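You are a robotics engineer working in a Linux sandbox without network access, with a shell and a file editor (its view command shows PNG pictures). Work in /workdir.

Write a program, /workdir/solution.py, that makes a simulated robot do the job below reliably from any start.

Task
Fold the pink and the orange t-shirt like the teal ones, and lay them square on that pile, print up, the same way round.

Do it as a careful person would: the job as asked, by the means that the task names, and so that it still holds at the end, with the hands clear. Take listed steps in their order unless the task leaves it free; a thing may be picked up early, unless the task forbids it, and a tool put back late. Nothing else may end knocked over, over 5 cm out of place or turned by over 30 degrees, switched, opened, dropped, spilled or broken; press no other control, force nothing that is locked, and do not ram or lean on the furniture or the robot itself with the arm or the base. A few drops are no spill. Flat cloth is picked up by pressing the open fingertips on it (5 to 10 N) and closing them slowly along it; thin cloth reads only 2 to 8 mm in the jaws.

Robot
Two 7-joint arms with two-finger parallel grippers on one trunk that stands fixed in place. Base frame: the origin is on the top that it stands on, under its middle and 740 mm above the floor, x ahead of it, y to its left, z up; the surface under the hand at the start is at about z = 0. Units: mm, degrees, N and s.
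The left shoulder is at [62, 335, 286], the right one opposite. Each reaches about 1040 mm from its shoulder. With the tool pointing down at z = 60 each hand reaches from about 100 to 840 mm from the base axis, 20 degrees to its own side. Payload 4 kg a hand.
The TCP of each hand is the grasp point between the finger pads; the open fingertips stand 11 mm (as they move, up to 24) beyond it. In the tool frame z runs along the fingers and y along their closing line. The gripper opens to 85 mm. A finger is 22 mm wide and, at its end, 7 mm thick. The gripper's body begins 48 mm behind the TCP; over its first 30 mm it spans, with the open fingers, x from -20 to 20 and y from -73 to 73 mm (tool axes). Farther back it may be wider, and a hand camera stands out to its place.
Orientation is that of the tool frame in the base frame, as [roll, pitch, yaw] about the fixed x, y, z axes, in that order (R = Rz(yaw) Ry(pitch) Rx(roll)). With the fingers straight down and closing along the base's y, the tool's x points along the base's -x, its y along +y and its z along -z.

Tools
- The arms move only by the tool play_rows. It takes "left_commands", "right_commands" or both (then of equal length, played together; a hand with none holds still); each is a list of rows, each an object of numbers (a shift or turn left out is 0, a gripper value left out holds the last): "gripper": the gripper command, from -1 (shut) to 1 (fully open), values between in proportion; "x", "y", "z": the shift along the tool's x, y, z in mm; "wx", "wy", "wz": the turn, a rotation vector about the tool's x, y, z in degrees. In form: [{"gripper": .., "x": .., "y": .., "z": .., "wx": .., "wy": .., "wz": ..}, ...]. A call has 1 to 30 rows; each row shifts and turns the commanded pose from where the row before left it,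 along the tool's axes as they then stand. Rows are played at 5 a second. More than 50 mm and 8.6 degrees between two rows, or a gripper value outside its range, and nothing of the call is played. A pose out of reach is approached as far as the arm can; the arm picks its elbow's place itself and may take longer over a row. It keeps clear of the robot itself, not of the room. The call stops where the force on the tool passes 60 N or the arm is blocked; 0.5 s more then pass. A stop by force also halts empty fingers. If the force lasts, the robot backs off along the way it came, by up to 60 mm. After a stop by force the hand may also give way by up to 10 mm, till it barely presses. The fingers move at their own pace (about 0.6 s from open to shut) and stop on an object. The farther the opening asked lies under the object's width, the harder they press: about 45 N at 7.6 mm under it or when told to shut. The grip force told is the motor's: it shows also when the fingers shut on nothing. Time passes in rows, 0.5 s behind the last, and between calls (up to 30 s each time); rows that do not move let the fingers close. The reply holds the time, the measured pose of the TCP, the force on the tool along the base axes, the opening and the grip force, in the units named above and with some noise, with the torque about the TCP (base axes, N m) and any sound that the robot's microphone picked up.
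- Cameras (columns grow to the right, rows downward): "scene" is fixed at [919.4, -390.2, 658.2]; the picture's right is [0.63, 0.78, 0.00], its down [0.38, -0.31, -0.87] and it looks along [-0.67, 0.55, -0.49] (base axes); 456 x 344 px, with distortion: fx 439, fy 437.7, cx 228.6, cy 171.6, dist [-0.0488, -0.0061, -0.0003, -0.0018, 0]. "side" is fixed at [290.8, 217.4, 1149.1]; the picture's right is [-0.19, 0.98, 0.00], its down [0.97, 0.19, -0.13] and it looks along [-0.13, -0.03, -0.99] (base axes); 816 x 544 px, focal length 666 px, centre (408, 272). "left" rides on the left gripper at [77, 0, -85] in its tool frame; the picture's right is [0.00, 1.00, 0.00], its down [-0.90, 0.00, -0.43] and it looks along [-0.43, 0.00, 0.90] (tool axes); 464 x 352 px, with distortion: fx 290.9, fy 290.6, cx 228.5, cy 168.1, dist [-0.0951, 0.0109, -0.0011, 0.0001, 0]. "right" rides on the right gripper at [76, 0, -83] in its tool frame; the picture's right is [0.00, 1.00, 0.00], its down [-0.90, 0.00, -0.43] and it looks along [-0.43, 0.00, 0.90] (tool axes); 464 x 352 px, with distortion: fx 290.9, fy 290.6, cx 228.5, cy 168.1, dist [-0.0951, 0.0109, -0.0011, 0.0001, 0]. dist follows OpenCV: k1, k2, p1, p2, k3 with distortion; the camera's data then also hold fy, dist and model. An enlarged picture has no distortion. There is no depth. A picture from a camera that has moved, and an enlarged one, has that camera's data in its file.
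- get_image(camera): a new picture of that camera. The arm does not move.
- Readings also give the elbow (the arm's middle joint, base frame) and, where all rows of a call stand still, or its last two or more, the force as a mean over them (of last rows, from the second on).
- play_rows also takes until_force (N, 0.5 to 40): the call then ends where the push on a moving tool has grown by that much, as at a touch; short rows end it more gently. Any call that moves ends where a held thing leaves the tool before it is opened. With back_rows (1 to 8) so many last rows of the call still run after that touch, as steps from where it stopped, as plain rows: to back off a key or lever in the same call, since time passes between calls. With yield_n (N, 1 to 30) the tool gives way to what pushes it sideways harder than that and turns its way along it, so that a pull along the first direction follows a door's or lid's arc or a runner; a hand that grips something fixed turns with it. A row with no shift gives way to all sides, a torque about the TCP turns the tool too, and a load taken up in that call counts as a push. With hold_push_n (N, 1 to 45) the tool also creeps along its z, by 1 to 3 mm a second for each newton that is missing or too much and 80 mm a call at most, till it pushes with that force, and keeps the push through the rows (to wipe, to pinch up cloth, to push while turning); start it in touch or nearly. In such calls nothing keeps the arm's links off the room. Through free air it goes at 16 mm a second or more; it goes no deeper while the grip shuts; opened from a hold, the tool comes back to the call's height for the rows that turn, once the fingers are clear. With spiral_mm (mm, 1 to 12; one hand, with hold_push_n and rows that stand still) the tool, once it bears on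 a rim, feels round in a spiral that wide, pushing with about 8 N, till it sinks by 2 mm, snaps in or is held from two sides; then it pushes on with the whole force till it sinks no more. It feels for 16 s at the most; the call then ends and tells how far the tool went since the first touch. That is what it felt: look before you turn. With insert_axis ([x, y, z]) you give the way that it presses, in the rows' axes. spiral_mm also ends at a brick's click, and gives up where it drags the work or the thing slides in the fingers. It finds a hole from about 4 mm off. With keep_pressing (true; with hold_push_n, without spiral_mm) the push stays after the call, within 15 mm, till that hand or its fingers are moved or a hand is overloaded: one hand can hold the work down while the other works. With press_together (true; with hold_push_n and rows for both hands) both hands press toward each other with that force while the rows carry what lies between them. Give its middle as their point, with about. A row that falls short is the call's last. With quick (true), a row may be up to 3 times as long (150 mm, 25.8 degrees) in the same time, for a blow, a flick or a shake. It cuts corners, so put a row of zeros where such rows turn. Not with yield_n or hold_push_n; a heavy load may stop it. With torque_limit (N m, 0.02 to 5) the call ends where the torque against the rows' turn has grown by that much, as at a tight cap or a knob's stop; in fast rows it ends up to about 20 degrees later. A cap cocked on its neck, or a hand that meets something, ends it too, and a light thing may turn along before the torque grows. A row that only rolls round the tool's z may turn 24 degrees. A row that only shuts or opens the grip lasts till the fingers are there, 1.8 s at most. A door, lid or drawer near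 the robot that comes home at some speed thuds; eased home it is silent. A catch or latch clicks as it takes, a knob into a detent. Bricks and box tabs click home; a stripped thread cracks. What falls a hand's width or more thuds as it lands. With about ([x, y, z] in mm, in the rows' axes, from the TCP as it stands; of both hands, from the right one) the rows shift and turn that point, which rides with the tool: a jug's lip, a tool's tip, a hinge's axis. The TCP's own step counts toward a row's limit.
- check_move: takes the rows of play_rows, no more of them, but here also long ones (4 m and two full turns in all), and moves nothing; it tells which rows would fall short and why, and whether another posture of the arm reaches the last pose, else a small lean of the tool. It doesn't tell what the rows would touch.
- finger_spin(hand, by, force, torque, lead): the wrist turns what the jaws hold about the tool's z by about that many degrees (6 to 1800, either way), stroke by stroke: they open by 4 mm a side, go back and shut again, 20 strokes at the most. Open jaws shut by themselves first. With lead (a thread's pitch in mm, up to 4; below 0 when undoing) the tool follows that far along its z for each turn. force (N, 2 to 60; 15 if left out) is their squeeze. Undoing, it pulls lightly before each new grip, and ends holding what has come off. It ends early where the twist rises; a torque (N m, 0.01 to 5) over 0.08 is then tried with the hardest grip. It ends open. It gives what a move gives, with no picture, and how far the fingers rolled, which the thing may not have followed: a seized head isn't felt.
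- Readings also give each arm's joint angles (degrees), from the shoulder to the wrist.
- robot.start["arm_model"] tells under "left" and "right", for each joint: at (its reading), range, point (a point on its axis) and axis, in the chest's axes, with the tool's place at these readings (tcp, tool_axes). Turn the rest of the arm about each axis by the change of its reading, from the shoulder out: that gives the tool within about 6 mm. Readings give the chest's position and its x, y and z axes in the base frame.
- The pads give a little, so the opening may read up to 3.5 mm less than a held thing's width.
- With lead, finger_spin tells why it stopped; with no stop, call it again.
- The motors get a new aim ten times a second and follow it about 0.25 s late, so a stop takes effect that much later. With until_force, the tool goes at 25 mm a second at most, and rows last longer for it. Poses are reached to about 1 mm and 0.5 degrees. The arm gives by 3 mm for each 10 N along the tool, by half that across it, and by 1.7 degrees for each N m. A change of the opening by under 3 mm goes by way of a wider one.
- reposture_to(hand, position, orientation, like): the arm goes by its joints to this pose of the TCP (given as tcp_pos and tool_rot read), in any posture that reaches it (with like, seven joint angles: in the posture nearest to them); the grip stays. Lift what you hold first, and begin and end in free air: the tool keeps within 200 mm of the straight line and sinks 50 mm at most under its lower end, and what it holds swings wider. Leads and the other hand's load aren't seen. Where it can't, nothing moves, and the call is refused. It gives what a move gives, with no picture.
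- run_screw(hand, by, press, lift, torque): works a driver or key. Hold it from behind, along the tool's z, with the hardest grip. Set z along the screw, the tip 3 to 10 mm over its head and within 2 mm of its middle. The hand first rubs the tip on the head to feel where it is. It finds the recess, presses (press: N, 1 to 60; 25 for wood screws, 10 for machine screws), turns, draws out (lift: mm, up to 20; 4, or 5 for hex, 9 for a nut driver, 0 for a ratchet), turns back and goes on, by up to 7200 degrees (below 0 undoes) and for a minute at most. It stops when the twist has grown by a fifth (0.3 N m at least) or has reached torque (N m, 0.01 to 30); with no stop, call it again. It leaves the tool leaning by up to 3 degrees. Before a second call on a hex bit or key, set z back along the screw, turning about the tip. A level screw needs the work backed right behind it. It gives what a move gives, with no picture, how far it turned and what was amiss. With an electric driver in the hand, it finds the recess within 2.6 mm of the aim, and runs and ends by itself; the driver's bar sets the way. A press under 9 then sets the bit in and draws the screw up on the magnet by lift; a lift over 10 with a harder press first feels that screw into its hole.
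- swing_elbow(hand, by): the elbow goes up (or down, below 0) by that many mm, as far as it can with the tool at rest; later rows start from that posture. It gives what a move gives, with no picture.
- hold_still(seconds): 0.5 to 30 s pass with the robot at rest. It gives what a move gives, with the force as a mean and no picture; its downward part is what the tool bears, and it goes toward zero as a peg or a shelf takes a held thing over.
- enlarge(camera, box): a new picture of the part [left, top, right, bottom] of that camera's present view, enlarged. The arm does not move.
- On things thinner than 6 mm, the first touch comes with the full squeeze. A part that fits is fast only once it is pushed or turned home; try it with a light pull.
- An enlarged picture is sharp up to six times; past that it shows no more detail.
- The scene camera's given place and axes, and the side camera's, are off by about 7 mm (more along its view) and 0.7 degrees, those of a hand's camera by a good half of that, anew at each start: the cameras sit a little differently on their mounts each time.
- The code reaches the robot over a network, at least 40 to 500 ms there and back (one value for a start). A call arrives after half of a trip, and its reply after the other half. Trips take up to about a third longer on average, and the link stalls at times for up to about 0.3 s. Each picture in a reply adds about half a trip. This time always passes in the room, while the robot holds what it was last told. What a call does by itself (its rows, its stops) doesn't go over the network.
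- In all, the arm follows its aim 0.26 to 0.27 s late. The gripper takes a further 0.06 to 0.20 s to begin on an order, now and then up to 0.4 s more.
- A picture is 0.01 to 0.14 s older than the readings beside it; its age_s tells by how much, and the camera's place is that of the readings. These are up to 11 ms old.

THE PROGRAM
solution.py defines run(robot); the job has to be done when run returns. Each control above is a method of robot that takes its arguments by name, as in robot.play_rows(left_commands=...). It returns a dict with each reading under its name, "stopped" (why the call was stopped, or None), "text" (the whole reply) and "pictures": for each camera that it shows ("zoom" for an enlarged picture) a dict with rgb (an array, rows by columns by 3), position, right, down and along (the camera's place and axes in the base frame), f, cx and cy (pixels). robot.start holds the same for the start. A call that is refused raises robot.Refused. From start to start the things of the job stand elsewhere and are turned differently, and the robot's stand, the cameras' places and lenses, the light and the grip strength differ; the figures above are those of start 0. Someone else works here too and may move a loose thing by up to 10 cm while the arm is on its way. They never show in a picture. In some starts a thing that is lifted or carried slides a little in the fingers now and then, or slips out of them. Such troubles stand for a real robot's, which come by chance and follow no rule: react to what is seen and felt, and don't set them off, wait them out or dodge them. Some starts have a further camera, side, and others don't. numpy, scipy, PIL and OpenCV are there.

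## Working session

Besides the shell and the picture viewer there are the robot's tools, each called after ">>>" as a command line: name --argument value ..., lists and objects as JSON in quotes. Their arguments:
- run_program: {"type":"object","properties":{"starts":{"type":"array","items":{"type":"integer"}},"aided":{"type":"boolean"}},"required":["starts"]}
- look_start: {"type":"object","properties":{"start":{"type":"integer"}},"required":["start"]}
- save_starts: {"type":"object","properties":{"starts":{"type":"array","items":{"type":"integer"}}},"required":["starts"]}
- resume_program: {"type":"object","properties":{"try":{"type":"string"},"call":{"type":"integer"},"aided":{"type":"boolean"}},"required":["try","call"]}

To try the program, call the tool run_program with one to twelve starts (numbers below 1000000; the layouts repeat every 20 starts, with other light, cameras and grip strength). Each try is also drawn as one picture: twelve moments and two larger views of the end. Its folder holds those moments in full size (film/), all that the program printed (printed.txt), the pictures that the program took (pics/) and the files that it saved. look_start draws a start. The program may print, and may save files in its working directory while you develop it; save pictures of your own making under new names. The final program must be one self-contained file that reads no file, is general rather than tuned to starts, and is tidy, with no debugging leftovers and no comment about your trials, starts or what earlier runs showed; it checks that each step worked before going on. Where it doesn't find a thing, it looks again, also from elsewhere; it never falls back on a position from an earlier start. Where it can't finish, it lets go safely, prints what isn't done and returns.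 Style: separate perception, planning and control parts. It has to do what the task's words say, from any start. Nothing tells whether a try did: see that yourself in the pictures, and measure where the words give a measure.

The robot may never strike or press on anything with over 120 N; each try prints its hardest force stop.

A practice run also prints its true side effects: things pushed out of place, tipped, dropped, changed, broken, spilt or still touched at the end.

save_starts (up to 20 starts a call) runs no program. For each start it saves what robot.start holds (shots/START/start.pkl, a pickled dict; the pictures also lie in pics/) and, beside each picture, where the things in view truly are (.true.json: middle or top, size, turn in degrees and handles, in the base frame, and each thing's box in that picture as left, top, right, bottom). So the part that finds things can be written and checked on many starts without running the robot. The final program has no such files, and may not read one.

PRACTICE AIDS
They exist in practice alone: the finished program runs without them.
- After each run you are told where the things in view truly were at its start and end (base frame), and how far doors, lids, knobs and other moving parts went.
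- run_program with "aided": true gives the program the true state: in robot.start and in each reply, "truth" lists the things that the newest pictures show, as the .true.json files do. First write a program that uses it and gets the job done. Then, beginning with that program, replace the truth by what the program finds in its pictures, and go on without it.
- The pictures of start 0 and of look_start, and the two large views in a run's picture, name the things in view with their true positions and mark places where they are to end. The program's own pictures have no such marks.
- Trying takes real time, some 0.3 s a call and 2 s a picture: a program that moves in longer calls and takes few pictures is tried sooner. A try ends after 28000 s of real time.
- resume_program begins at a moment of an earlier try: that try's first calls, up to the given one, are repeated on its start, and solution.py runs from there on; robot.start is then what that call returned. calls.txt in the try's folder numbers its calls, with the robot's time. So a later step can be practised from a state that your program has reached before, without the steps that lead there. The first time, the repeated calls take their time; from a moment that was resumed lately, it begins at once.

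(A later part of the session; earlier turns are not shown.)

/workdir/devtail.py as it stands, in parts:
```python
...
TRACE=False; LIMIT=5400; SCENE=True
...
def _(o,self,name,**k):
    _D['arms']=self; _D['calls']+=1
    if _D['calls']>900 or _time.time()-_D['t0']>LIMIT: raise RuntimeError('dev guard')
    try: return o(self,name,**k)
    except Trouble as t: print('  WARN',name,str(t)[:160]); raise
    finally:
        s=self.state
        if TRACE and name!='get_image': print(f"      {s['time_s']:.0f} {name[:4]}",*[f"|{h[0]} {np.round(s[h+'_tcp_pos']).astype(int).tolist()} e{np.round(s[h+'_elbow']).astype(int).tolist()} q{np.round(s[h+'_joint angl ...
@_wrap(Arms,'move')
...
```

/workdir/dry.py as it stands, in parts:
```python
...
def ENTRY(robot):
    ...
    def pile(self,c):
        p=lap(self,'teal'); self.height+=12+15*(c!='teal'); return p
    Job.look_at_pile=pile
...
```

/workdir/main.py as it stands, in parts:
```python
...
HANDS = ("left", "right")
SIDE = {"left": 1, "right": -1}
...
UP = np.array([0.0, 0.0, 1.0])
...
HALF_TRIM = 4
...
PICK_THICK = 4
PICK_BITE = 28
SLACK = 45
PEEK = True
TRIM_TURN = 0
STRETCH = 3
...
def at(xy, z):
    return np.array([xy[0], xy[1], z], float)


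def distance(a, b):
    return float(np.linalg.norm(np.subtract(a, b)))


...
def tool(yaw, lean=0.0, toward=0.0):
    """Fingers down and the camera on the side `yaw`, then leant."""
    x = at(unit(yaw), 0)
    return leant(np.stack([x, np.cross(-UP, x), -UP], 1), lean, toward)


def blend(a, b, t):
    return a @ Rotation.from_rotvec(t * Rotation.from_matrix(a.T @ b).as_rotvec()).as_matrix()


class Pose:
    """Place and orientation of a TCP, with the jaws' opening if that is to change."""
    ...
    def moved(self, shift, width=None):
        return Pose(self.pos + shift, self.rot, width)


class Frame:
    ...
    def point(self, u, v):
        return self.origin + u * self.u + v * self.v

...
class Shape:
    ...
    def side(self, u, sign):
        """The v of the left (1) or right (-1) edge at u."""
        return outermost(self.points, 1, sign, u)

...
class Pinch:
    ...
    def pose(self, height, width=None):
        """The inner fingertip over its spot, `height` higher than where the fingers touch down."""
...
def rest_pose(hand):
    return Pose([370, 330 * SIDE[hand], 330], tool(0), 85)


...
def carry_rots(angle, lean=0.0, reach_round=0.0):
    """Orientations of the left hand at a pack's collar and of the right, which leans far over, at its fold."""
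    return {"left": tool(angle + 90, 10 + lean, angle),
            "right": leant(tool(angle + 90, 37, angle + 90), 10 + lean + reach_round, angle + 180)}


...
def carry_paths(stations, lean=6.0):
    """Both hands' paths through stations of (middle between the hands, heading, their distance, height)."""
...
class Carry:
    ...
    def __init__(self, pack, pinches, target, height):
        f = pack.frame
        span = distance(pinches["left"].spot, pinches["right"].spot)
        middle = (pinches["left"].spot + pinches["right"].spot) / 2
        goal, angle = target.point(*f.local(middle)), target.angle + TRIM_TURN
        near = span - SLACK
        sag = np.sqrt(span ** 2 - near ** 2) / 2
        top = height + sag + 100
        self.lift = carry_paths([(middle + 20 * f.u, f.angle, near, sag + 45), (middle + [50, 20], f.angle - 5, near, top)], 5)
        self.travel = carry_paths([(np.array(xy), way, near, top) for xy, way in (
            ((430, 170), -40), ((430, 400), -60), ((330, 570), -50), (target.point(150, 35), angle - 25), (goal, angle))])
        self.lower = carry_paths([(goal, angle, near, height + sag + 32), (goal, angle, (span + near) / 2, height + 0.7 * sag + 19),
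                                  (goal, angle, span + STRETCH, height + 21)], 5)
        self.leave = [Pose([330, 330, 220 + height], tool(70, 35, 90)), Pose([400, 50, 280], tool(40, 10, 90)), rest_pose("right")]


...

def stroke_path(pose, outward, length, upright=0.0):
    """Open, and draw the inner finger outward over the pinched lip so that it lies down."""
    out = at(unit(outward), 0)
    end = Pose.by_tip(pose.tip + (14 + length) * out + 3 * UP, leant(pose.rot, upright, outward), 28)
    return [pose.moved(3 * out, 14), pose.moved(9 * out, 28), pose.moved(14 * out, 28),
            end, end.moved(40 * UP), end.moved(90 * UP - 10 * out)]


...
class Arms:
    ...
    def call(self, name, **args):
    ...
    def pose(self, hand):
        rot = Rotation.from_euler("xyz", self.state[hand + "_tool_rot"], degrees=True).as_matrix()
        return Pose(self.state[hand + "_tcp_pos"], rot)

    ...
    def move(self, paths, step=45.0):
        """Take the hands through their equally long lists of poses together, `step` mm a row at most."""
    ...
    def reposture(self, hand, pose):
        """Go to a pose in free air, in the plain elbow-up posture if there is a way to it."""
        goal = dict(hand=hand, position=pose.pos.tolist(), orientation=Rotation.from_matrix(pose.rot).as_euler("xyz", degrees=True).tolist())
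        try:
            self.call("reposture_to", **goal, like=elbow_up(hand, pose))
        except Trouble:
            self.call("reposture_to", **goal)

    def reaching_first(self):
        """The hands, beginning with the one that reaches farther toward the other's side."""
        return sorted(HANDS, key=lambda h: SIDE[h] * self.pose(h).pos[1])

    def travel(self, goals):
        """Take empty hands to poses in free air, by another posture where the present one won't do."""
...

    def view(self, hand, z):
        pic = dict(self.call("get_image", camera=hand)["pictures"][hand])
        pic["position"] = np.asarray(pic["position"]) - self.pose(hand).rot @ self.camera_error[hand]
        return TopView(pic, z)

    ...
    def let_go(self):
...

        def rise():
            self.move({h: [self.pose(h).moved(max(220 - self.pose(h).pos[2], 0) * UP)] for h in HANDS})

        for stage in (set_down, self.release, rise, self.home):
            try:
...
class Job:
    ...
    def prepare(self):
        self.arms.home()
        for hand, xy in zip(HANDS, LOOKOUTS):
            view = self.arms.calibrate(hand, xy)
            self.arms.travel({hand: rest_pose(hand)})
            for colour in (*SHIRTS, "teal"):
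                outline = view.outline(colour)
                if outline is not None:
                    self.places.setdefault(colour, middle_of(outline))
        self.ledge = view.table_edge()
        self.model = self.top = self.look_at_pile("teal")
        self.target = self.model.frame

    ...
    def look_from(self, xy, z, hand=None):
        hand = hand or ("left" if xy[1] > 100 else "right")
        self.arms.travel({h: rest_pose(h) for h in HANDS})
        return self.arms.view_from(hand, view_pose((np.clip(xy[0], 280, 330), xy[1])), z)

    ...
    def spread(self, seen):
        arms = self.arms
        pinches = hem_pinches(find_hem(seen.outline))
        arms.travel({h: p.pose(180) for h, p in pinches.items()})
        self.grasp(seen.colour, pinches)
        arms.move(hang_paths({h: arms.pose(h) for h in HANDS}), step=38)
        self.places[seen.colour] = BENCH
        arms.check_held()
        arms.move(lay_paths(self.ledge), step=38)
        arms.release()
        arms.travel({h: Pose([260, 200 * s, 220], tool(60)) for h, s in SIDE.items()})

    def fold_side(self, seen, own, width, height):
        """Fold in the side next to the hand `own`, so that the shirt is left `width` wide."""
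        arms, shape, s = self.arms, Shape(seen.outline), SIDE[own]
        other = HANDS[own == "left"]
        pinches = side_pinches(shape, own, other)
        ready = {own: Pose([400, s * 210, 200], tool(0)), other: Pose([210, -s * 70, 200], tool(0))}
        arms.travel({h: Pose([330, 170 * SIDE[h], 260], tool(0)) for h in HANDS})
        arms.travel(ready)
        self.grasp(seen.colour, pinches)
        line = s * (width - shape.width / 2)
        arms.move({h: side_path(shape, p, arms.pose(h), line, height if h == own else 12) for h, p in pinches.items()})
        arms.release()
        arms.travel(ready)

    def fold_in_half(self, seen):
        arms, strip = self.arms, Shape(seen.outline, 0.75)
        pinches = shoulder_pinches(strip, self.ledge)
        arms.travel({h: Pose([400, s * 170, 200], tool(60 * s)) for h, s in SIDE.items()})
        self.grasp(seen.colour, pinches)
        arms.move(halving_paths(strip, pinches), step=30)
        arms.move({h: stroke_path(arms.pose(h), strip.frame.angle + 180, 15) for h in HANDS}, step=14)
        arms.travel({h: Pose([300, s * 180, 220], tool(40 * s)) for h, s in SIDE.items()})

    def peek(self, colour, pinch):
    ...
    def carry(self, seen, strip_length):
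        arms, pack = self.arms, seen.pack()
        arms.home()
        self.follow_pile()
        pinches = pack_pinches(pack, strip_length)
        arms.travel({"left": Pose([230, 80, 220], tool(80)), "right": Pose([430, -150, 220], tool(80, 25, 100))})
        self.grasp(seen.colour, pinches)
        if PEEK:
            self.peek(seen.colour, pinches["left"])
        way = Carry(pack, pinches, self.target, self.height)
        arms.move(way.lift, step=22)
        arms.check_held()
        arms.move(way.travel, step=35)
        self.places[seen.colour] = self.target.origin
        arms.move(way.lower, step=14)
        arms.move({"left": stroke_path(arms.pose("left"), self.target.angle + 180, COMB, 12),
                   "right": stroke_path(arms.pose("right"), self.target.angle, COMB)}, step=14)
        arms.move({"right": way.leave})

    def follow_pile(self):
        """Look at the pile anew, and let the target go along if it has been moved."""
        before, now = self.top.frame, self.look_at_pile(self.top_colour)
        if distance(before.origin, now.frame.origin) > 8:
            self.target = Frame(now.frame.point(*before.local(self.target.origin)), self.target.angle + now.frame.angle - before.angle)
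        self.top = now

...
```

```bash
cd /workdir; cat > ext.py <<'E'
import sys,re,numpy as np
for f in sys.argv[1:]:
    print(f)
    for l in open(f):
        m=re.findall(r'\|(\w) \[([^]]*)\] e\[([^]]*)\] q\[([^]]*)\]',l)
        for h,p,e,q in m:
            e=np.array(eval(e)); q=np.array(eval(q))
            if e[0]<-70 or e[2]<330 or q[3]>138 or abs(q[6])>165 or abs(q[5])>112 or abs(q[2])>65: print('   ',l.split()[0],l.split()[1],h,p,'e',e,'q',q)
        if not m and not l.startswith('  MISS') or (l.startswith('  MISS') and int(l.split()[2])>55): print(l.rstrip()[:170])
E
python3 ext.py runs/018_start12/log.txt | head -90; for s in 0 7; do python3 ext.py runs/018_start$s/log.txt | grep -E "WARN|MISS|CRASH|^    |Not|pile" | head -40; done
```

```text
runs/018_start12/log.txt
VAR 12 None 03:32:59
  camera left [ 0.2 -0.8  0.1]
  camera right [-0.5 -2.9 -0.2]
74s/64 pile [ 13.8 496.4] 1.8 219x179/183 h41 up=True ledge 472
81s/71 seen pink [ 99.3 -73.3] -33.4 L395 W216/321
    86 play r 434, -259, 204 e [ 232 -460  647] q [139 -32 108 109  34  65  56]
    87 play r 431, -258, 105 e [ 291 -461  609] q [148 -40 120 118  46  50  46]
    89 play r 417, -261, 74 e [ 306 -459  601] q [149 -42 124 122  52  45  40]
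    94 play r 421, -146, 456 e [ 222 -371  675] q [162 -24 106  65  24 107  43]
94s/82 held 5.4 4.8
    100 play r 173, -144, 72 e [ 427 -347  487] q [176 -62  96 135  55  63 -16]
  MISS left 76 [ 93. 143.  34.] [48.7, 25.5, -0.9, 134.6, -13.1, 37.6, -115.8]
  MISS right 89 [  93. -143.   34.] [175.5, -62.3, 96.2, 135.1, 54.9, 63.3, -16.3]
The pink shirt: the left hand can't reach its place.
    100 play r 172, -144, 76 e [ 428 -348  488] q [175 -62  96 135  54  64 -16]
    103 play r 187, -143, 172 e [ 393 -393  537] q [168 -55  80 126  38  77  -7]
    104 play r 187, -142, 220 e [ 377 -404  555] q [165 -51  74 121  32  83  -5]
    111 repo r 186, -142, 220 e [ 373 -403  553] q [165 -51  74 121  32  83  -5]
The pink shirt is spread flat.
    140 play r 120, 15, 74 e [ 272 -213  628] q [ 30  35 -46 139 -70  -8   7]
The pink shirt is folded in at the left.
The pink shirt is folded in at the right.
The pink shirt is folded in half.
  pack [294.5  -0.5] 0.0 213x175/175 E213 L436
238s/207 pile [ 14.5 496.5] 1.2 219x179/184 h41 up=True ledge 472
    243 play l 193, 3, 109 e [ 88 168 673] q [  82   22    8  124   12   32 -175]
    246 play l 215, -3, 75 e [ 86 130 657] q [  84   28   15  124    5   25 -166]
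251s/220 held 5.6 4.8
    259 play l -48, 492, 230 e [-43 228 680] q [-48 -21  75 127   7  66  26]
    262 play l -64, 496, 99 e [-152  300  649] q [-12 -31 118 139  26  38  17]
    265 play l -88, 496, 192 e [  8 277 699] q [-52 -11  76 133  10  52  29]
    271 play l -88, 496, 192 e [  8 277 699] q [-52 -11  76 133  10  52  29]
289s/251 pile [ 14.5 496.5] 1.2 219x179/184 h40 up=True ledge 472
Done: the pink shirt lies on the pile, 219 x 179 mm (the teal one: 219 x 179), 1 mm off its middle and turned by -1 degrees.
297s/258 seen orange [119.9 539.2] 12.1 L330 W349/373
312s/271 held 5.0 5.5
The orange shirt is spread flat.
    346 play r 116, 19, 74 e [ 259 -211  638] q [ 33  34 -42 139 -64  -5  -1]
The orange shirt is folded in at the left.
    374 play l 125, -8, 170 e [208 322 680] q [  8  21 -68 132   8  22 -76]
The orange shirt is folded in at the right.
The orange shirt is folded in half.
  pack [294.5  -0.5] 0.0 213x175/175 E213 L436
445s/387 result [ 14.5 496.1] 1.2 219x179/183 h41 up=True ledge 472
    451 play l 189, 0, 105 e [ 84 166 670] q [  83   23    8  124   12   32 -175]
458s/401 held 5.8 5.8
  WARN play_rows stopped in row 26 (left hand): the arm was blocked; the commanded pose is now the measured one
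    464 play l 137, 566, 244 e [-185  422  614] q [ 19 -40  71 122  24  69 -21]
  MISS left 193 [-43. 495. 244.] [18.6, -39.5, 71.4, 122.5, 23.5, 69.3, -20.6]
  MISS right 153 [ 80. 484. 235.] [82.8, 55.1, 28.2, 51.2, -60.1, 44.4, 11.6]
The orange shirt: stopped in row 26 (left hand): the arm was blocked; the commanded pose is now the measured one.
    466 play l 136, 565, 122 e [-174  490  593] q [ 32 -44  96 136  39  47 -25]
  WARN play_rows stopped in row 8 (left hand): the arm was blocked (upper arm on something outside); the commanded pose is now the measured one
    468 play l 131, 572, 167 e [-189  463  601] q [ 26 -42  86 130  33  56 -21]
While letting go: stopped in row 8 (left hand): the arm was blocked (upper arm on something outside); the commanded pose is now the measured one.
    470 play l 131, 572, 220 e [-186  433  615] q [ 20 -40  76 125  26  66 -18]
    475 repo l 131, 572, 220 e [-184  434  612] q [ 20 -40  76 124  26  66 -18]
CRASH ,**k))
                                                             ~^^^^^^^^^^^^^^^
  File "solution.py", line 868, in _
    try: o(self,paths,**k)
         ~^^^^^^^^^^^^^^^^
  File "solution.py", line 516, in move
    self.call("play_rows", **{h + "_commands": self.rows(h, fine[h][:30]) for h in fine})
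    ~~~~~~~~~^^^^^^^^^^^^^^^^^^^^^^^^^^^^^^^^^^^^^^^^^^^^^^^^^^^^^^^^^^^^^^^^^^^^^^^^^^^^
  File "solution.py", line 855, in <lambda>
    o=getattr(cls,name); setattr(cls,name,lambda self,*a,**k:f(o,self,*a,**k))
                                                             ~^^^^^^^^^^^^^^^
  File "solution.py", line 861, in _
    try: return o(self,name,**k)
                ~^^^^^^^^^^^^^^^
  File "solution.py", line 477, in call
    raise Trouble(reply["stopped"])
<run_path>.Trouble: stopped in row 26 (left hand): the arm was blocked; the commanded pose is now the measured one

During handling of the above exception, another exception occurred:

Traceback (most recent call last):
  File "solution.py", line 912, in run
    try: (ENTRY if 'ENTRY' in globals() else _run)(robot)
         ~~~~~~~~~~~~~~~~~~~~~~~~~~~~~~~~~~~~~~~~~^^^^^^^
  File "solution.py", line 940, in ENTRY
    _run(robot)
    ~~~~^^^^^^^
  File "solution.py", line 827, in run
    job.stack(*job.fold(waiting[0]))
    ~~~~~~~~~^^^^^^^^^^^^^^^^^^^^^^^
  File "solution.py", line 810, in stack
    seen = self.find(colour, 18)
77s/66 pile [ 11.3 545.2] 1.8 220x180/184 h30 up=True ledge 464
    192 play r 371, -331, 329 e [  79 -437  693] q [ 94 -15  80 104  15  80 -18]
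    197 repo r 371, -331, 328 e [  78 -435  693] q [ 94 -15  79 104  15  79 -18]
    198 play r 371, -331, 328 e [  78 -435  693] q [ 94 -15  79 104  15  79 -18]
    205 repo r 371, -331, 328 e [  78 -435  693] q [ 94 -15  79 104  15  79 -18]
230s/198 pile [ 11. 545.] 1.2 220x181/185 h29 up=True ledge 464
    234 play l 231, 82, 220 e [-34 180 667] q [ -62  -24  -94  117  -26   64 -100]
    235 play l 190, -1, 107 e [-108   88  589] q [ -57  -44 -106  122  -48   48 -112]
    238 play l 217, -2, 75 e [-61  63 591] q [ -69  -43 -118  123  -50   39 -108]
    241 play l 261, -4, 158 e [-48  95 619] q [ -68  -37 -107  114  -37   52 -111]
    243 play l 288, 25, 216 e [-57 144 647] q [ -61  -31  -97  114  -28   52 -110]
    248 play l 349, 528, 217 e [345 296 593] q [-176  -42  -89  109  -50   91   65]
  MISS left 395 [-45. 543. 217.] [-175.5, -42.1, -89.2, 109.3, -50.4, 90.7, 65.4]
  MISS right 346 [ 72. 533. 211.] [80.3, 53.8, 32.0, 59.1, -38.5, 32.4, -16.5]
    249 play l 349, 527, 212 e [352 296 588] q [-175  -44  -88  110  -52   91   67]
  MISS left 93 [319. 528. 123.] [-175.3, -43.6, -88.0, 110.4, -51.8, 91.0, 67.2]
  MISS right 74 [372. 429. 118.] [80.8, 54.5, 30.7, 61.7, -39.4, 28.9, -15.4]
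    252 play l 343, 538, 305 e [292 293 637] q [-173  -33  -87   98  -42   97   56]
    253 play l 343, 538, 305 e [293 292 636] q [-174  -33  -87   98  -42   97   56]
    258 repo l 343, 538, 305 e [293 292 636] q [-174  -33  -87   98  -42   97   56]
Not done: the pink and the orange shirt, as it could not be carried to the pile.
73s/62 pile [ 12.8 545.7] 1.8 219x179/184 h33 up=True ledge 466
    85 play r 455, -321, 204 e [ 230 -504  632] q [131 -36 106 106  38  68  54]
    87 play r 454, -321, 104 e [ 283 -508  598] q [138 -44 117 115  49  54  45]
    89 play r 439, -321, 76 e [ 288 -512  586] q [139 -45 120 119  54  49  41]
    94 play r 421, -146, 454 e [ 223 -372  670] q [161 -24 105  66  25 106  42]
    99 play r 167, -146, 77 e [ 436 -349  479] q [175 -64  94 135  54  65 -18]
  MISS left 76 [ 93. 143.  34.] [54.9, 26.3, 6.9, 134.1, -18.0, 38.2, -110.1]
  MISS right 86 [  93. -143.   34.] [175.1, -63.8, 93.8, 135.3, 54.3, 65.3, -17.5]
    101 play r 168, -146, 77 e [ 436 -351  473] q [175 -64  93 135  55  66 -18]
    103 play r 181, -141, 169 e [ 405 -385  517] q [169 -58  79 126  39  78 -11]
    105 play r 179, -141, 222 e [ 389 -396  537] q [167 -54  72 121  32  84  -9]
    112 repo r 179, -141, 221 e [ 388 -397  541] q [167 -54  72 121  32  85  -9]
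    141 play r 119, 20, 77 e [ 245 -208  643] q [ 35  32 -39 139 -53  -3 -12]
233s/198 pile [ 13.2 545.6] 1.8 220x180/183 h33 up=True ledge 466
    238 play l 193, 1, 104 e [ 83 165 672] q [  83   23    9  124   12   32 -175]
    252 play l -47, 546, 222 e [ 76 397 702] q [-68   8  73 123 -20  68  59]
    258 play l -89, 541, 183 e [117 436 690] q [-56  15  87 129 -21  54  64]
    264 play l -89, 542, 182 e [114 435 689] q [-56  15  86 129 -21  54  64]
282s/241 pile [ 12.3 545.5] 1.8 220x180/183 h32 up=True ledge 466
Done: the pink shirt lies on the pile, 220 x 180 mm (the teal one: 219 x 179), 1 mm off its middle and turned by -0 degrees.
    336 play r 117, 19, 74 e [ 268 -213  627] q [ 31  35 -46 139 -67  -7   3]
    438 play l 192, -1, 104 e [ 83 163 668] q [  84   23   10  124   11   31 -175]
    453 play l -46, 544, 234 e [ 85 389 700] q [-58   8  84 122 -19  71  59]
    459 play l -91, 541, 198 e [126 436 687] q [-52  17  95 128 -22  58  68]
    464 play l -92, 541, 198 e [132 442 686] q [-52  17  95 128 -22  58  68]
    464 play r 371, -330, 326 e [  64 -344  707] q [ 74  -2  74 104   2  77  -1]
    469 repo r 372, -329, 327 e [  68 -342  706] q [ 74  -2  73 104   2  77  -1]
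    471 play r 372, -329, 327 e [  68 -342  706] q [ 74  -2  73 104   2  77  -1]
    474 repo r 372, -329, 327 e [  68 -342  706] q [ 74  -2  73 104   2  77  -1]
    475 play r 372, -329, 327 e [  68 -342  706] q [ 74  -2  73 104   2  77  -1]
    482 repo r 372, -329, 327 e [  68 -342  706] q [ 74  -2  73 104   2  77  -1]
Done: the orange shirt lies on the pile, 220 x 179 mm (the teal one: 219 x 179), 1 mm off its middle and turned by -0 degrees.
```

```bash
cd /workdir && python3 - <<'E'
s=open('main.py').read()
def rep(a,b):
    global s
    assert s.count(a)==1,(s.count(a),a)
    s=s.replace(a,b)
rep("Pose([370, 330 * SIDE[hand], 330], tool(0), 85)","Pose([470, 330 * SIDE[hand], 260], tool(0), 85)")
a=s.index("    def reaching_first(self):"); b=s.index("    def view(self, hand, z):")
s=s[:a]+'''    def ready(self, goals):
        """Take empty hands to poses in free air, first the hand that makes room for the other."""
        def room(h):
            return SIDE[h] * (goals[h].pos[1] - self.pose(h).pos[1])

        for h in sorted(goals, key=room, reverse=True):
            self.reposture(h, goals[h])

    def home(self):
        self.ready({h: rest_pose(h) for h in HANDS})

    def withdraw(self):
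        """Take empty hands up and then apart, each to its own side."""
        self.move({h: [self.pose(h).moved(max(220 - self.pose(h).pos[2], 0) * UP), rest_pose(h)] for h in HANDS})

    def raise_elbow(self, hand):
        self.call("swing_elbow", hand=hand, by=200)

'''+s[b:]
rep('''        def rise():
            self.move({h: [self.pose(h).moved(max(220 - self.pose(h).pos[2], 0) * UP)] for h in HANDS})

        for stage in (set_down, self.release, rise, self.home):''','''        for stage in (set_down, self.release, self.home):''')
rep("self.arms.travel({hand: rest_pose(hand)})","self.arms.reposture(hand, rest_pose(hand))")
rep('''        self.arms.travel({h: rest_pose(h) for h in HANDS})
''','''        self.arms.ready({h: rest_pose(h) for h in HANDS if h != hand and distance(self.arms.pose(h).pos, rest_pose(h).pos) > 20})
''')
rep("arms.travel({h: p.pose(180) for h, p in pinches.items()})","arms.ready({h: p.pose(160) for h, p in pinches.items()})")
rep("        arms.travel({h: Pose([260, 200 * s, 220], tool(60)) for h, s in SIDE.items()})\n","        arms.withdraw()\n")
rep('''        ready = {own: Pose([400, s * 210, 200], tool(0)), other: Pose([210, -s * 70, 200], tool(0))}
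        arms.travel({h: Pose([330, 170 * SIDE[h], 260], tool(0)) for h in HANDS})
        arms.travel(ready)
''','''        arms.ready({own: Pose([420, s * 210, 180], tool(0)), other: Pose([220, -s * 30, 180], tool(0))})
''')
rep("        arms.travel(ready)\n","        arms.withdraw()\n")
rep("arms.travel({h: Pose([400, s * 170, 200], tool(60 * s)) for h, s in SIDE.items()})","arms.ready({h: Pose([420, s * 150, 180], tool(75 * s)) for h, s in SIDE.items()})")
rep("        arms.travel({h: Pose([300, s * 180, 220], tool(40 * s)) for h, s in SIDE.items()})\n","        arms.withdraw()\n")
rep("        arms.home()\n        self.follow_pile()","        self.follow_pile()")
rep('''arms.travel({"left": Pose([230, 80, 220], tool(80)), "right": Pose([430, -150, 220], tool(80, 25, 100))})''','''arms.ready({"left": Pose([240, 50, 170], tool(75)), "right": Pose([430, -130, 170], tool(80, 25, 100))})''')
rep('''"left": tool(angle + 90, 10 + lean, angle)''','''"left": tool(angle + 83, 10 + lean, angle)''')
rep('''        self.travel = carry_paths([(np.array(xy), way, near, top) for xy, way in (
            ((430, 170), -40), ((430, 400), -60), ((330, 570), -50), (target.point(150, 35), angle - 25), (goal, angle))])
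''','''        self.legs = [carry_paths([(np.array(xy), way, near, top) for xy, way in leg]) for leg in (
            [((430, 170), -40), ((430, 400), -60)], [((330, 570), -50)], [(target.point(150, 35), angle - 25)], [(goal, angle)])]
''')
rep('''        arms.move(way.travel, step=35)
''','''        for leg in way.legs:
            arms.move(leg, step=35)
            arms.raise_elbow("left")
''')
open('main.py','w').write(s)
d=open('dry.py').read()
d=d.replace("self.height+=12+15*(c!='teal'); return p","self.height+=4+21*(c!='teal'); return p").replace("else 0)","else 100)")
open('dry.py','w').write(d)
d=open('devtail.py').read()
d=d.replace("{name[:4]}\"","{name[:4]+k.get('hand',' ')[0]}\"")
open('devtail.py','w').write(d)
E
grep -n "travel" main.py; cat main.py devtail.py dry.py > solution.py; python3 -c "import solution"
```

```text
(no output)
```

>>> run_program --starts '[0,12,7,32]'

```text
start 0: the program ran to its end; ended at 543 s after 197 calls; force stops 0; side effects: none; picture: runs/019_start0/film.png
truly, at the start (base frame, mm): pink t-shirt middle [233.0, -104.0, 9.0]; orange t-shirt middle [260.0, 602.0, 9.0]
truly, at the end (base frame, mm): pink t-shirt middle [233.0, -104.0, 9.0]; orange t-shirt middle [260.0, 602.0, 9.0]

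start 12: the program ran to its end; ended at 546 s after 199 calls; force stops 0; side effects: none; picture: runs/019_start12/film.png
truly, at the start (base frame, mm): pink t-shirt middle [247.0, -192.0, 9.0]; orange t-shirt middle [259.0, 552.0, 9.0]
truly, at the end (base frame, mm): pink t-shirt middle [247.0, -192.0, 9.0]; orange t-shirt middle [259.0, 552.0, 9.0]

start 7: the program ran to its end; ended at 532 s after 197 calls; force stops 0; side effects: none; picture: runs/019_start7/film.png
truly, at the start (base frame, mm): pink t-shirt middle [295.0, -213.0, 9.0]; orange t-shirt middle [259.0, 602.0, 9.0]
truly, at the end (base frame, mm): pink t-shirt middle [295.0, -213.0, 9.0]; orange t-shirt middle [259.0, 602.0, 9.0]

start 32: the program ran to its end; ended at 582 s after 199 calls; force stops 0; side effects: none; picture: runs/019_start32/film.png
truly, at the start (base frame, mm): pink t-shirt middle [247.0, -192.0, 9.0]; orange t-shirt middle [260.0, 552.0, 9.0]
truly, at the end (base frame, mm): pink t-shirt middle [247.0, -192.0, 9.0]; orange t-shirt middle [260.0, 552.0, 9.0]
```

```bash
cd /workdir; for s in 0 7 12 32; do python3 ext.py runs/019_start$s/log.txt | grep -E "WARN|MISS|CRASH|^    [0-9]|Not|shirt:" | head -24; echo; done; awk '/pack/{p=1} /Done/{if(p)exit} p' runs/019_start12/log.txt | cut -c1-150 | tr -d ','
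```

```text
    143 play r 115, 22, 74 e [ 236 -197  642] q [ 38  32 -35 139   1  -2 -66]
    149 play r 470, -330, 261 e [ 204 -481  650] q [-43  30 -66  94  28  75 -28]
    511 play l -46, 542, 232 e [ 62 363 705] q [-70   4  68 123 -16  68  60]
    512 swinl l -46, 542, 232 e [ 62 363 705] q [-70   4  68 123 -16  68  60]
    518 play l -92, 542, 193 e [ 99 406 696] q [-56  11  84 128 -16  54  65]
    524 play l -92, 542, 193 e [100 408 703] q [-56  11  83 128 -16  54  65]

    139 play r 120, 20, 75 e [ 240 -202  646] q [ 37  32 -36 139   1  -2 -65]
    365 play r 116, 21, 75 e [ 235 -200  645] q [ 38  32 -35 139   1  -2 -66]
    509 play l -91, 543, 194 e [ 80 383 703] q [-61   7  75 128 -11  53  57]
    514 play l -91, 543, 194 e [ 81 383 704] q [-61   7  75 128 -11  53  57]

    142 play r 116, 20, 74 e [ 236 -200  645] q [ 38  32 -35 140   3  -3 -68]
    148 play r 468, -328, 261 e [ 209 -476  649] q [-43  30 -66  94  28  75 -28]
    286 play l -92, 493, 197 e [ 34 292 706] q [-66  -7  66 132   5  52  45]
    292 play l -92, 493, 197 e [ 35 295 705] q [-66  -7  66 132   5  52  45]
    376 play r 114, 19, 72 e [ 235 -196  642] q [ 39  32 -34 140   3  -4 -68]
    381 play r 469, -326, 256 e [ 213 -485  648] q [-43  31 -67  95  29  74 -30]
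    447 play l 469, 330, 260 e [227 520 623] q [128 -38  97  98  38  79 -37]
    523 play l -89, 492, 202 e [ 18 273 702] q [-60 -10  69 132   9  54  39]
    528 play l -89, 492, 202 e [ 18 273 702] q [-60 -10  69 132   9  54  39]

    151 play r 117, 21, 75 e [ 235 -202  643] q [ 38  32 -36 139   1  -2 -66]
    398 play r 119, 19, 76 e [ 236 -206  645] q [ 37  32 -36 139   1  -1 -66]
    474 play l 469, 332, 257 e [223 522 623] q [128 -38  97  98  38  79 -37]
    474 play r 469, -330, 259 e [ 226 -519  620] q [128 -37  98  98  38  79 -37]
    478 repol r 469, -330, 259 e [ 226 -518  622] q [128 -37  98  98  38  79 -37]
    480 play r 469, -330, 259 e [ 226 -518  622] q [128 -37  98  98  38  79 -37]
    490 repol r 469, -330, 259 e [ 226 -518  622] q [128 -37  98  98  38  79 -37]
    491 play r 469, -330, 259 e [ 226 -518  622] q [128 -37  98  98  38  79 -37]
    495 repol r 469, -330, 259 e [ 226 -518  622] q [128 -37  98  98  38  79 -37]
    496 play r 469, -330, 259 e [ 226 -518  622] q [128 -37  98  98  38  79 -37]
    505 repol r 469, -330, 259 e [ 226 -518  622] q [128 -37  98  98  38  79 -37]
    547 play l -44, 495, 227 e [ 18 273 702] q [-59 -10  74 128  -3  65  48]
    548 swinl l -44, 495, 227 e [ 13 274 704] q [-59 -10  74 128  -3  65  48]
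    555 play l -93, 492, 194 e [135 417 693] q [-43  15 110 133 -18  56  80]
    561 play l -93, 492, 194 e [131 418 691] q [-44  15 110 133 -18  56  80]

  pack [294.5  -0.5] 0.0 213x175/175 E213 L436
      230 repol |l [145 495 341] e[38 184 679] q[-84 -20 0 117 -12 82 85] |r [472 -327 259] e[185 -284 686] q[22 18 29 96 -9 68 9]
      231 play  |l [144 495 340] e[38 184 679] q[-84 -20 0 117 -12 82 85] |r [472 -327 259] e[185 -284 686] q[22 18 29 96 -9 68 9]
      234 repol |l [5 495 341] e[117 242 692] q[-125 -15 1 114 -9 88 127] |r [472 -327 259] e[185 -284 686] q[22 18 29 96 -9 68 9]
      236 play  |l [4 495 341] e[114 243 692] q[-125 -14 1 114 -10 88 127] |r [472 -327 259] e[185 -284 686] q[22 18 29 96 -9 68 9
      243 repol |l [470 330 260] e[176 342 691] q[-3 16 -3 96 1 67 -1] |r [472 -327 259] e[185 -284 686] q[22 18 29 96 -9 68 9]
243s/263 pile [ 14.2 496.8] 1.8 220x179/184 h41 up=True ledge 471
      248 repor |l [470 330 260] e[178 339 691] q[-2 16 -3 96 1 67 -1] |r [430 -130 170] e[242 -344 666] q[-2 26 -17 109 -24 48 83
      256 repol |l [240 50 170] e[123 248 693] q[57 14 -1 119 0 47 -132] |r [430 -130 170] e[242 -344 666] q[-2 26 -17 109 -24 48 
      257 play  |l [192 4 106] e[60 159 674] q[92 23 20 125 3 31 -159] |r [396 -12 106] e[335 -352 602] q[-4 42 -33 114 -37 28 98]
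      260 play  |l [215 1 76] e[71 131 657] q[88 28 21 125 -1 25 -153] |r [376 -16 75] e[360 -366 580] q[-6 46 -36 118 -38 21 103]
  MISS left 49 [215.  -0.  27.] [88.5 28.5 21.0 124.8 -0.6 24.8 -152.8]
  MISS right 42 [375. -15.  33.] [-5.6 46.3 -36.1 118.2 -38.3 20.9 102.7]
      262 play  |l [261 -1 160] e[82 190 682] q[84 19 24 116 2 41 -147] |r [377 -16 75] e[360 -366 580] q[-6 46 -36 118 -38 21 103
      264 play  |l [289 23 221] e[70 247 698] q[87 11 28 115 10 47 -144] |r [401 1 216] e[278 -343 646] q[-2 32 -29 103 -35 52 77]
264s/285 held 6.1 5.4
      269 play  |l [402 447 220] e[162 350 692] q[-8 14 30 112 -27 61 29] |r [446 342 215] e[145 -41 582] q[75 45 26 75 -36 24 -12
      270 swinl |l [402 447 220] e[162 350 692] q[-8 14 30 112 -27 61 29] |r [446 342 215] e[145 -41 582] q[75 45 26 75 -36 24 -12
      272 play  |l [295 615 220] e[182 420 676] q[-34 20 39 106 -28 70 52] |r [360 517 217] e[135 46 460] q[79 65 34 31 -33 46 -29
      274 swinl |l [295 615 220] e[149 434 685] q[-47 18 21 105 -22 67 45] |r [360 517 217] e[135 46 460] q[79 65 34 31 -33 46 -29
      277 play  |l [109 558 220] e[56 340 707] q[-62 1 36 126 -16 62 46] |r [212 496 214] e[158 -4 531] q[74 54 5 57 -46 35 13]
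      278 swinl |l [109 558 220] e[56 340 707] q[-62 1 36 126 -16 62 46] |r [212 496 214] e[158 -4 531] q[74 54 5 57 -46 35 13]
      279 play  |l [-42 495 221] e[47 317 706] q[-80 -3 58 128 -9 65 58] |r [78 484 208] e[201 9 492] q[68 61 -12 50 -50 50 30]
      280 swinl |l [-42 496 221] e[52 313 707] q[-80 -3 58 128 -9 65 57] |r [77 484 208] e[198 11 493] q[68 61 -12 50 -50 50 30]
      283 play  |l [-68 495 104] e[20 497 669] q[-101 24 53 138 -36 48 99] |r [102 483 101] e[225 29 429] q[66 70 -14 50 -52 47 42
  MISS left 15 [-67. 494.  89.] [-101.3 23.7 53.1 137.9 -35.6 47.8 99.0]
  MISS right 22 [103. 483.  80.] [65.9 70.2 -14.1 50.3 -52.5 46.9 41.5]
      286 play  |l [-92 493 197] e[34 292 706] q[-66 -7 66 132 5 52 45] |r [133 482 195] e[228 10 469] q[65 65 -12 44 -48 56 31]
      292 play  |l [-92 493 197] e[35 295 705] q[-66 -7 66 132 5 52 45] |r [471 -328 266] e[184 -258 682] q[33 19 44 96 -14 70 14]
      296 repol |l [147 495 341] e[38 185 684] q[-84 -20 -1 117 -12 82 85] |r [471 -328 266] e[184 -258 682] q[33 19 44 96 -14 70 
      297 play  |l [146 496 341] e[37 184 681] q[-84 -20 0 117 -12 82 85] |r [471 -328 266] e[184 -258 682] q[33 19 44 96 -14 70 1
      301 repol |l [6 495 341] e[114 238 690] q[-125 -15 1 114 -9 88 126] |r [471 -328 266] e[184 -258 682] q[33 19 44 96 -14 70 1
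      302 play  |l [6 495 340] e[115 237 692] q[-125 -15 1 114 -10 88 127] |r [471 -328 266] e[184 -258 682] q[33 19 44 96 -14 70 
      310 repol |l [471 331 260] e[181 339 690] q[-2 17 -2 96 1 68 0] |r [471 -327 266] e[184 -258 682] q[33 19 44 96 -14 70 14]
310s/335 pile [ 13.8 496.6] 1.8 219x179/183 h40 up=True ledge 471
```

```bash
cd /workdir && python3 - <<'E'
s=open('main.py').read()
def rep(a,b):
    global s
    assert s.count(a)==1,(s.count(a),a)
    s=s.replace(a,b)
rep('''        self.move({h: [self.pose(h).moved(max(220 - self.pose(h).pos[2], 0) * UP), rest_pose(h)] for h in HANDS})
''','''        self.move({h: withdrawal_path(h, self.pose(h)) for h in HANDS})
''')
rep('''def stroke_path(''','''def withdrawal_path(hand, pose):
    rest = rest_pose(hand)
    return [Pose(at(pose.pos[:2] + [70, 15 * SIDE[hand]], max(pose.pos[2], 170)), blend(pose.rot, rest.rot, 0.3)), rest]


def stroke_path(''')
open('main.py','w').write(s)
E
cat > var.py <<'E'
LIMIT=5400
VAR={60:dict(TRACE=True),61:{},62:{},63:dict(PICK_THICK=6),
64:dict(HALF_TRIM=-6),65:dict(HALF_TRIM=-6,PICK_BITE=34),66:dict(HALF_TRIM=14),67:dict(HALF_TRIM=14,TRIM_TURN=4),
68:dict(PEEK=False,SLACK=28),69:dict(PEEK=False,SLACK=28,TRIM_TURN=4),71:dict(PEEK=False,STRETCH=9),72:dict(PEEK=False,STRETCH=9,TRACE=True)}
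E
cat main.py devtail.py var.py > solution.py; python3 -c "import solution"; cp main.py main_v5.py
```

```text
(no output)
```

>>> run_program --starts '[60,61,62,63,64,65,66,67,68,69,71,72]'

```text
start 60: the program ran to its end; ended at 607 s after 231 calls; force stops 0; side effects: none; picture: runs/020_start60/film.png
truly, at the start (base frame, mm): pink t-shirt middle [233.0, -104.0, 9.0]; orange t-shirt middle [260.0, 602.0, 9.0]
truly, at the end (base frame, mm): pink t-shirt middle [28.0, 542.0, 55.0]; orange t-shirt middle [68.0, 550.0, 74.0]

start 61: the program ran to its end; ended at 618 s after 235 calls; force stops 0; side effects: none; picture: runs/020_start61/film.png
truly, at the start (base frame, mm): pink t-shirt middle [267.0, -198.0, 9.0]; orange t-shirt middle [259.0, 602.0, 9.0]
truly, at the end (base frame, mm): pink t-shirt middle [20.0, 544.0, 58.0]; orange t-shirt middle [171.0, -8.0, 22.0]

start 62: the program ran to its end; ended at 644 s after 241 calls; force stops 0; side effects: none; picture: runs/020_start62/film.png
truly, at the start (base frame, mm): pink t-shirt middle [249.0, -172.0, 9.0]; orange t-shirt middle [260.0, 602.0, 9.0]
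truly, at the end (base frame, mm): pink t-shirt middle [32.0, 543.0, 57.0]; orange t-shirt middle [78.0, 551.0, 74.0]

start 63: the program ran to its end; ended at 587 s after 242 calls; force stops 0; side effects: none; picture: runs/020_start63/film.png
truly, at the start (base frame, mm): pink t-shirt middle [263.0, -210.0, 9.0]; orange t-shirt middle [259.0, 602.0, 9.0]
truly, at the end (base frame, mm): pink t-shirt middle [34.0, 538.0, 60.0]; orange t-shirt middle [163.0, -32.0, 24.0]

start 64: the program ran to its end; ended at 399 s after 159 calls; force stops 0; side effects: none; picture: runs/020_start64/film.png
truly, at the start (base frame, mm): pink t-shirt middle [272.0, -194.0, 9.0]; orange t-shirt middle [260.0, 602.0, 9.0]
truly, at the end (base frame, mm): pink t-shirt middle [87.0, 541.0, 51.0]; orange t-shirt middle [253.0, 601.0, 9.0]

start 65: the program ran to its end; ended at 621 s after 241 calls; force stops 0; side effects: none; picture: runs/020_start65/film.png
truly, at the start (base frame, mm): pink t-shirt middle [251.0, -142.0, 9.0]; orange t-shirt middle [259.0, 602.0, 9.0]
truly, at the end (base frame, mm): pink t-shirt middle [26.0, 545.0, 56.0]; orange t-shirt middle [29.0, 541.0, 85.0]

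start 66: the program ran to its end; ended at 576 s after 235 calls; force stops 0; side effects: none; picture: runs/020_start66/film.png
truly, at the start (base frame, mm): pink t-shirt middle [284.0, -200.0, 9.0]; orange t-shirt middle [260.0, 602.0, 9.0]
truly, at the end (base frame, mm): pink t-shirt middle [21.0, 542.0, 56.0]; orange t-shirt middle [182.0, -2.0, 23.0]

start 67: the program ran to its end; ended at 581 s after 232 calls; force stops 0; side effects: none; picture: runs/020_start67/film.png
truly, at the start (base frame, mm): pink t-shirt middle [295.0, -214.0, 9.0]; orange t-shirt middle [260.0, 602.0, 9.0]
truly, at the end (base frame, mm): pink t-shirt middle [24.0, 541.0, 55.0]; orange t-shirt middle [11.0, 547.0, 81.0]

start 68: the program ran to its end; ended at 586 s after 236 calls; force stops 0; side effects: none; picture: runs/020_start68/film.png
truly, at the start (base frame, mm): pink t-shirt middle [267.0, -206.0, 9.0]; orange t-shirt middle [259.0, 602.0, 9.0]
truly, at the end (base frame, mm): pink t-shirt middle [76.0, 539.0, 50.0]; orange t-shirt middle [51.0, 535.0, 86.0]

start 69: the program ran to its end; ended at 592 s after 233 calls; force stops 0; side effects: none; picture: runs/020_start69/film.png
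truly, at the start (base frame, mm): pink t-shirt middle [258.0, -166.0, 9.0]; orange t-shirt middle [259.0, 602.0, 9.0]
truly, at the end (base frame, mm): pink t-shirt middle [27.0, 539.0, 58.0]; orange t-shirt middle [159.0, -13.0, 25.0]

start 71: the program ran to its end; ended at 925 s after 282 calls; force stops 4, the hardest at 67 N; side effects: none; picture: runs/020_start71/film.png
truly, at the start (base frame, mm): pink t-shirt middle [231.0, -150.0, 9.0]; orange t-shirt middle [260.0, 602.0, 9.0]
truly, at the end (base frame, mm): pink t-shirt middle [23.0, 540.0, 59.0]; orange t-shirt middle [249.0, -2.0, 23.0]

start 72: the program ran to its end; ended at 586 s after 240 calls; force stops 0; side effects: none; picture: runs/020_start72/film.png
truly, at the start (base frame, mm): pink t-shirt middle [247.0, -192.0, 9.0]; orange t-shirt middle [260.0, 552.0, 9.0]
truly, at the end (base frame, mm): pink t-shirt middle [31.0, 489.0, 63.0]; orange t-shirt middle [173.0, -22.0, 23.0]
```

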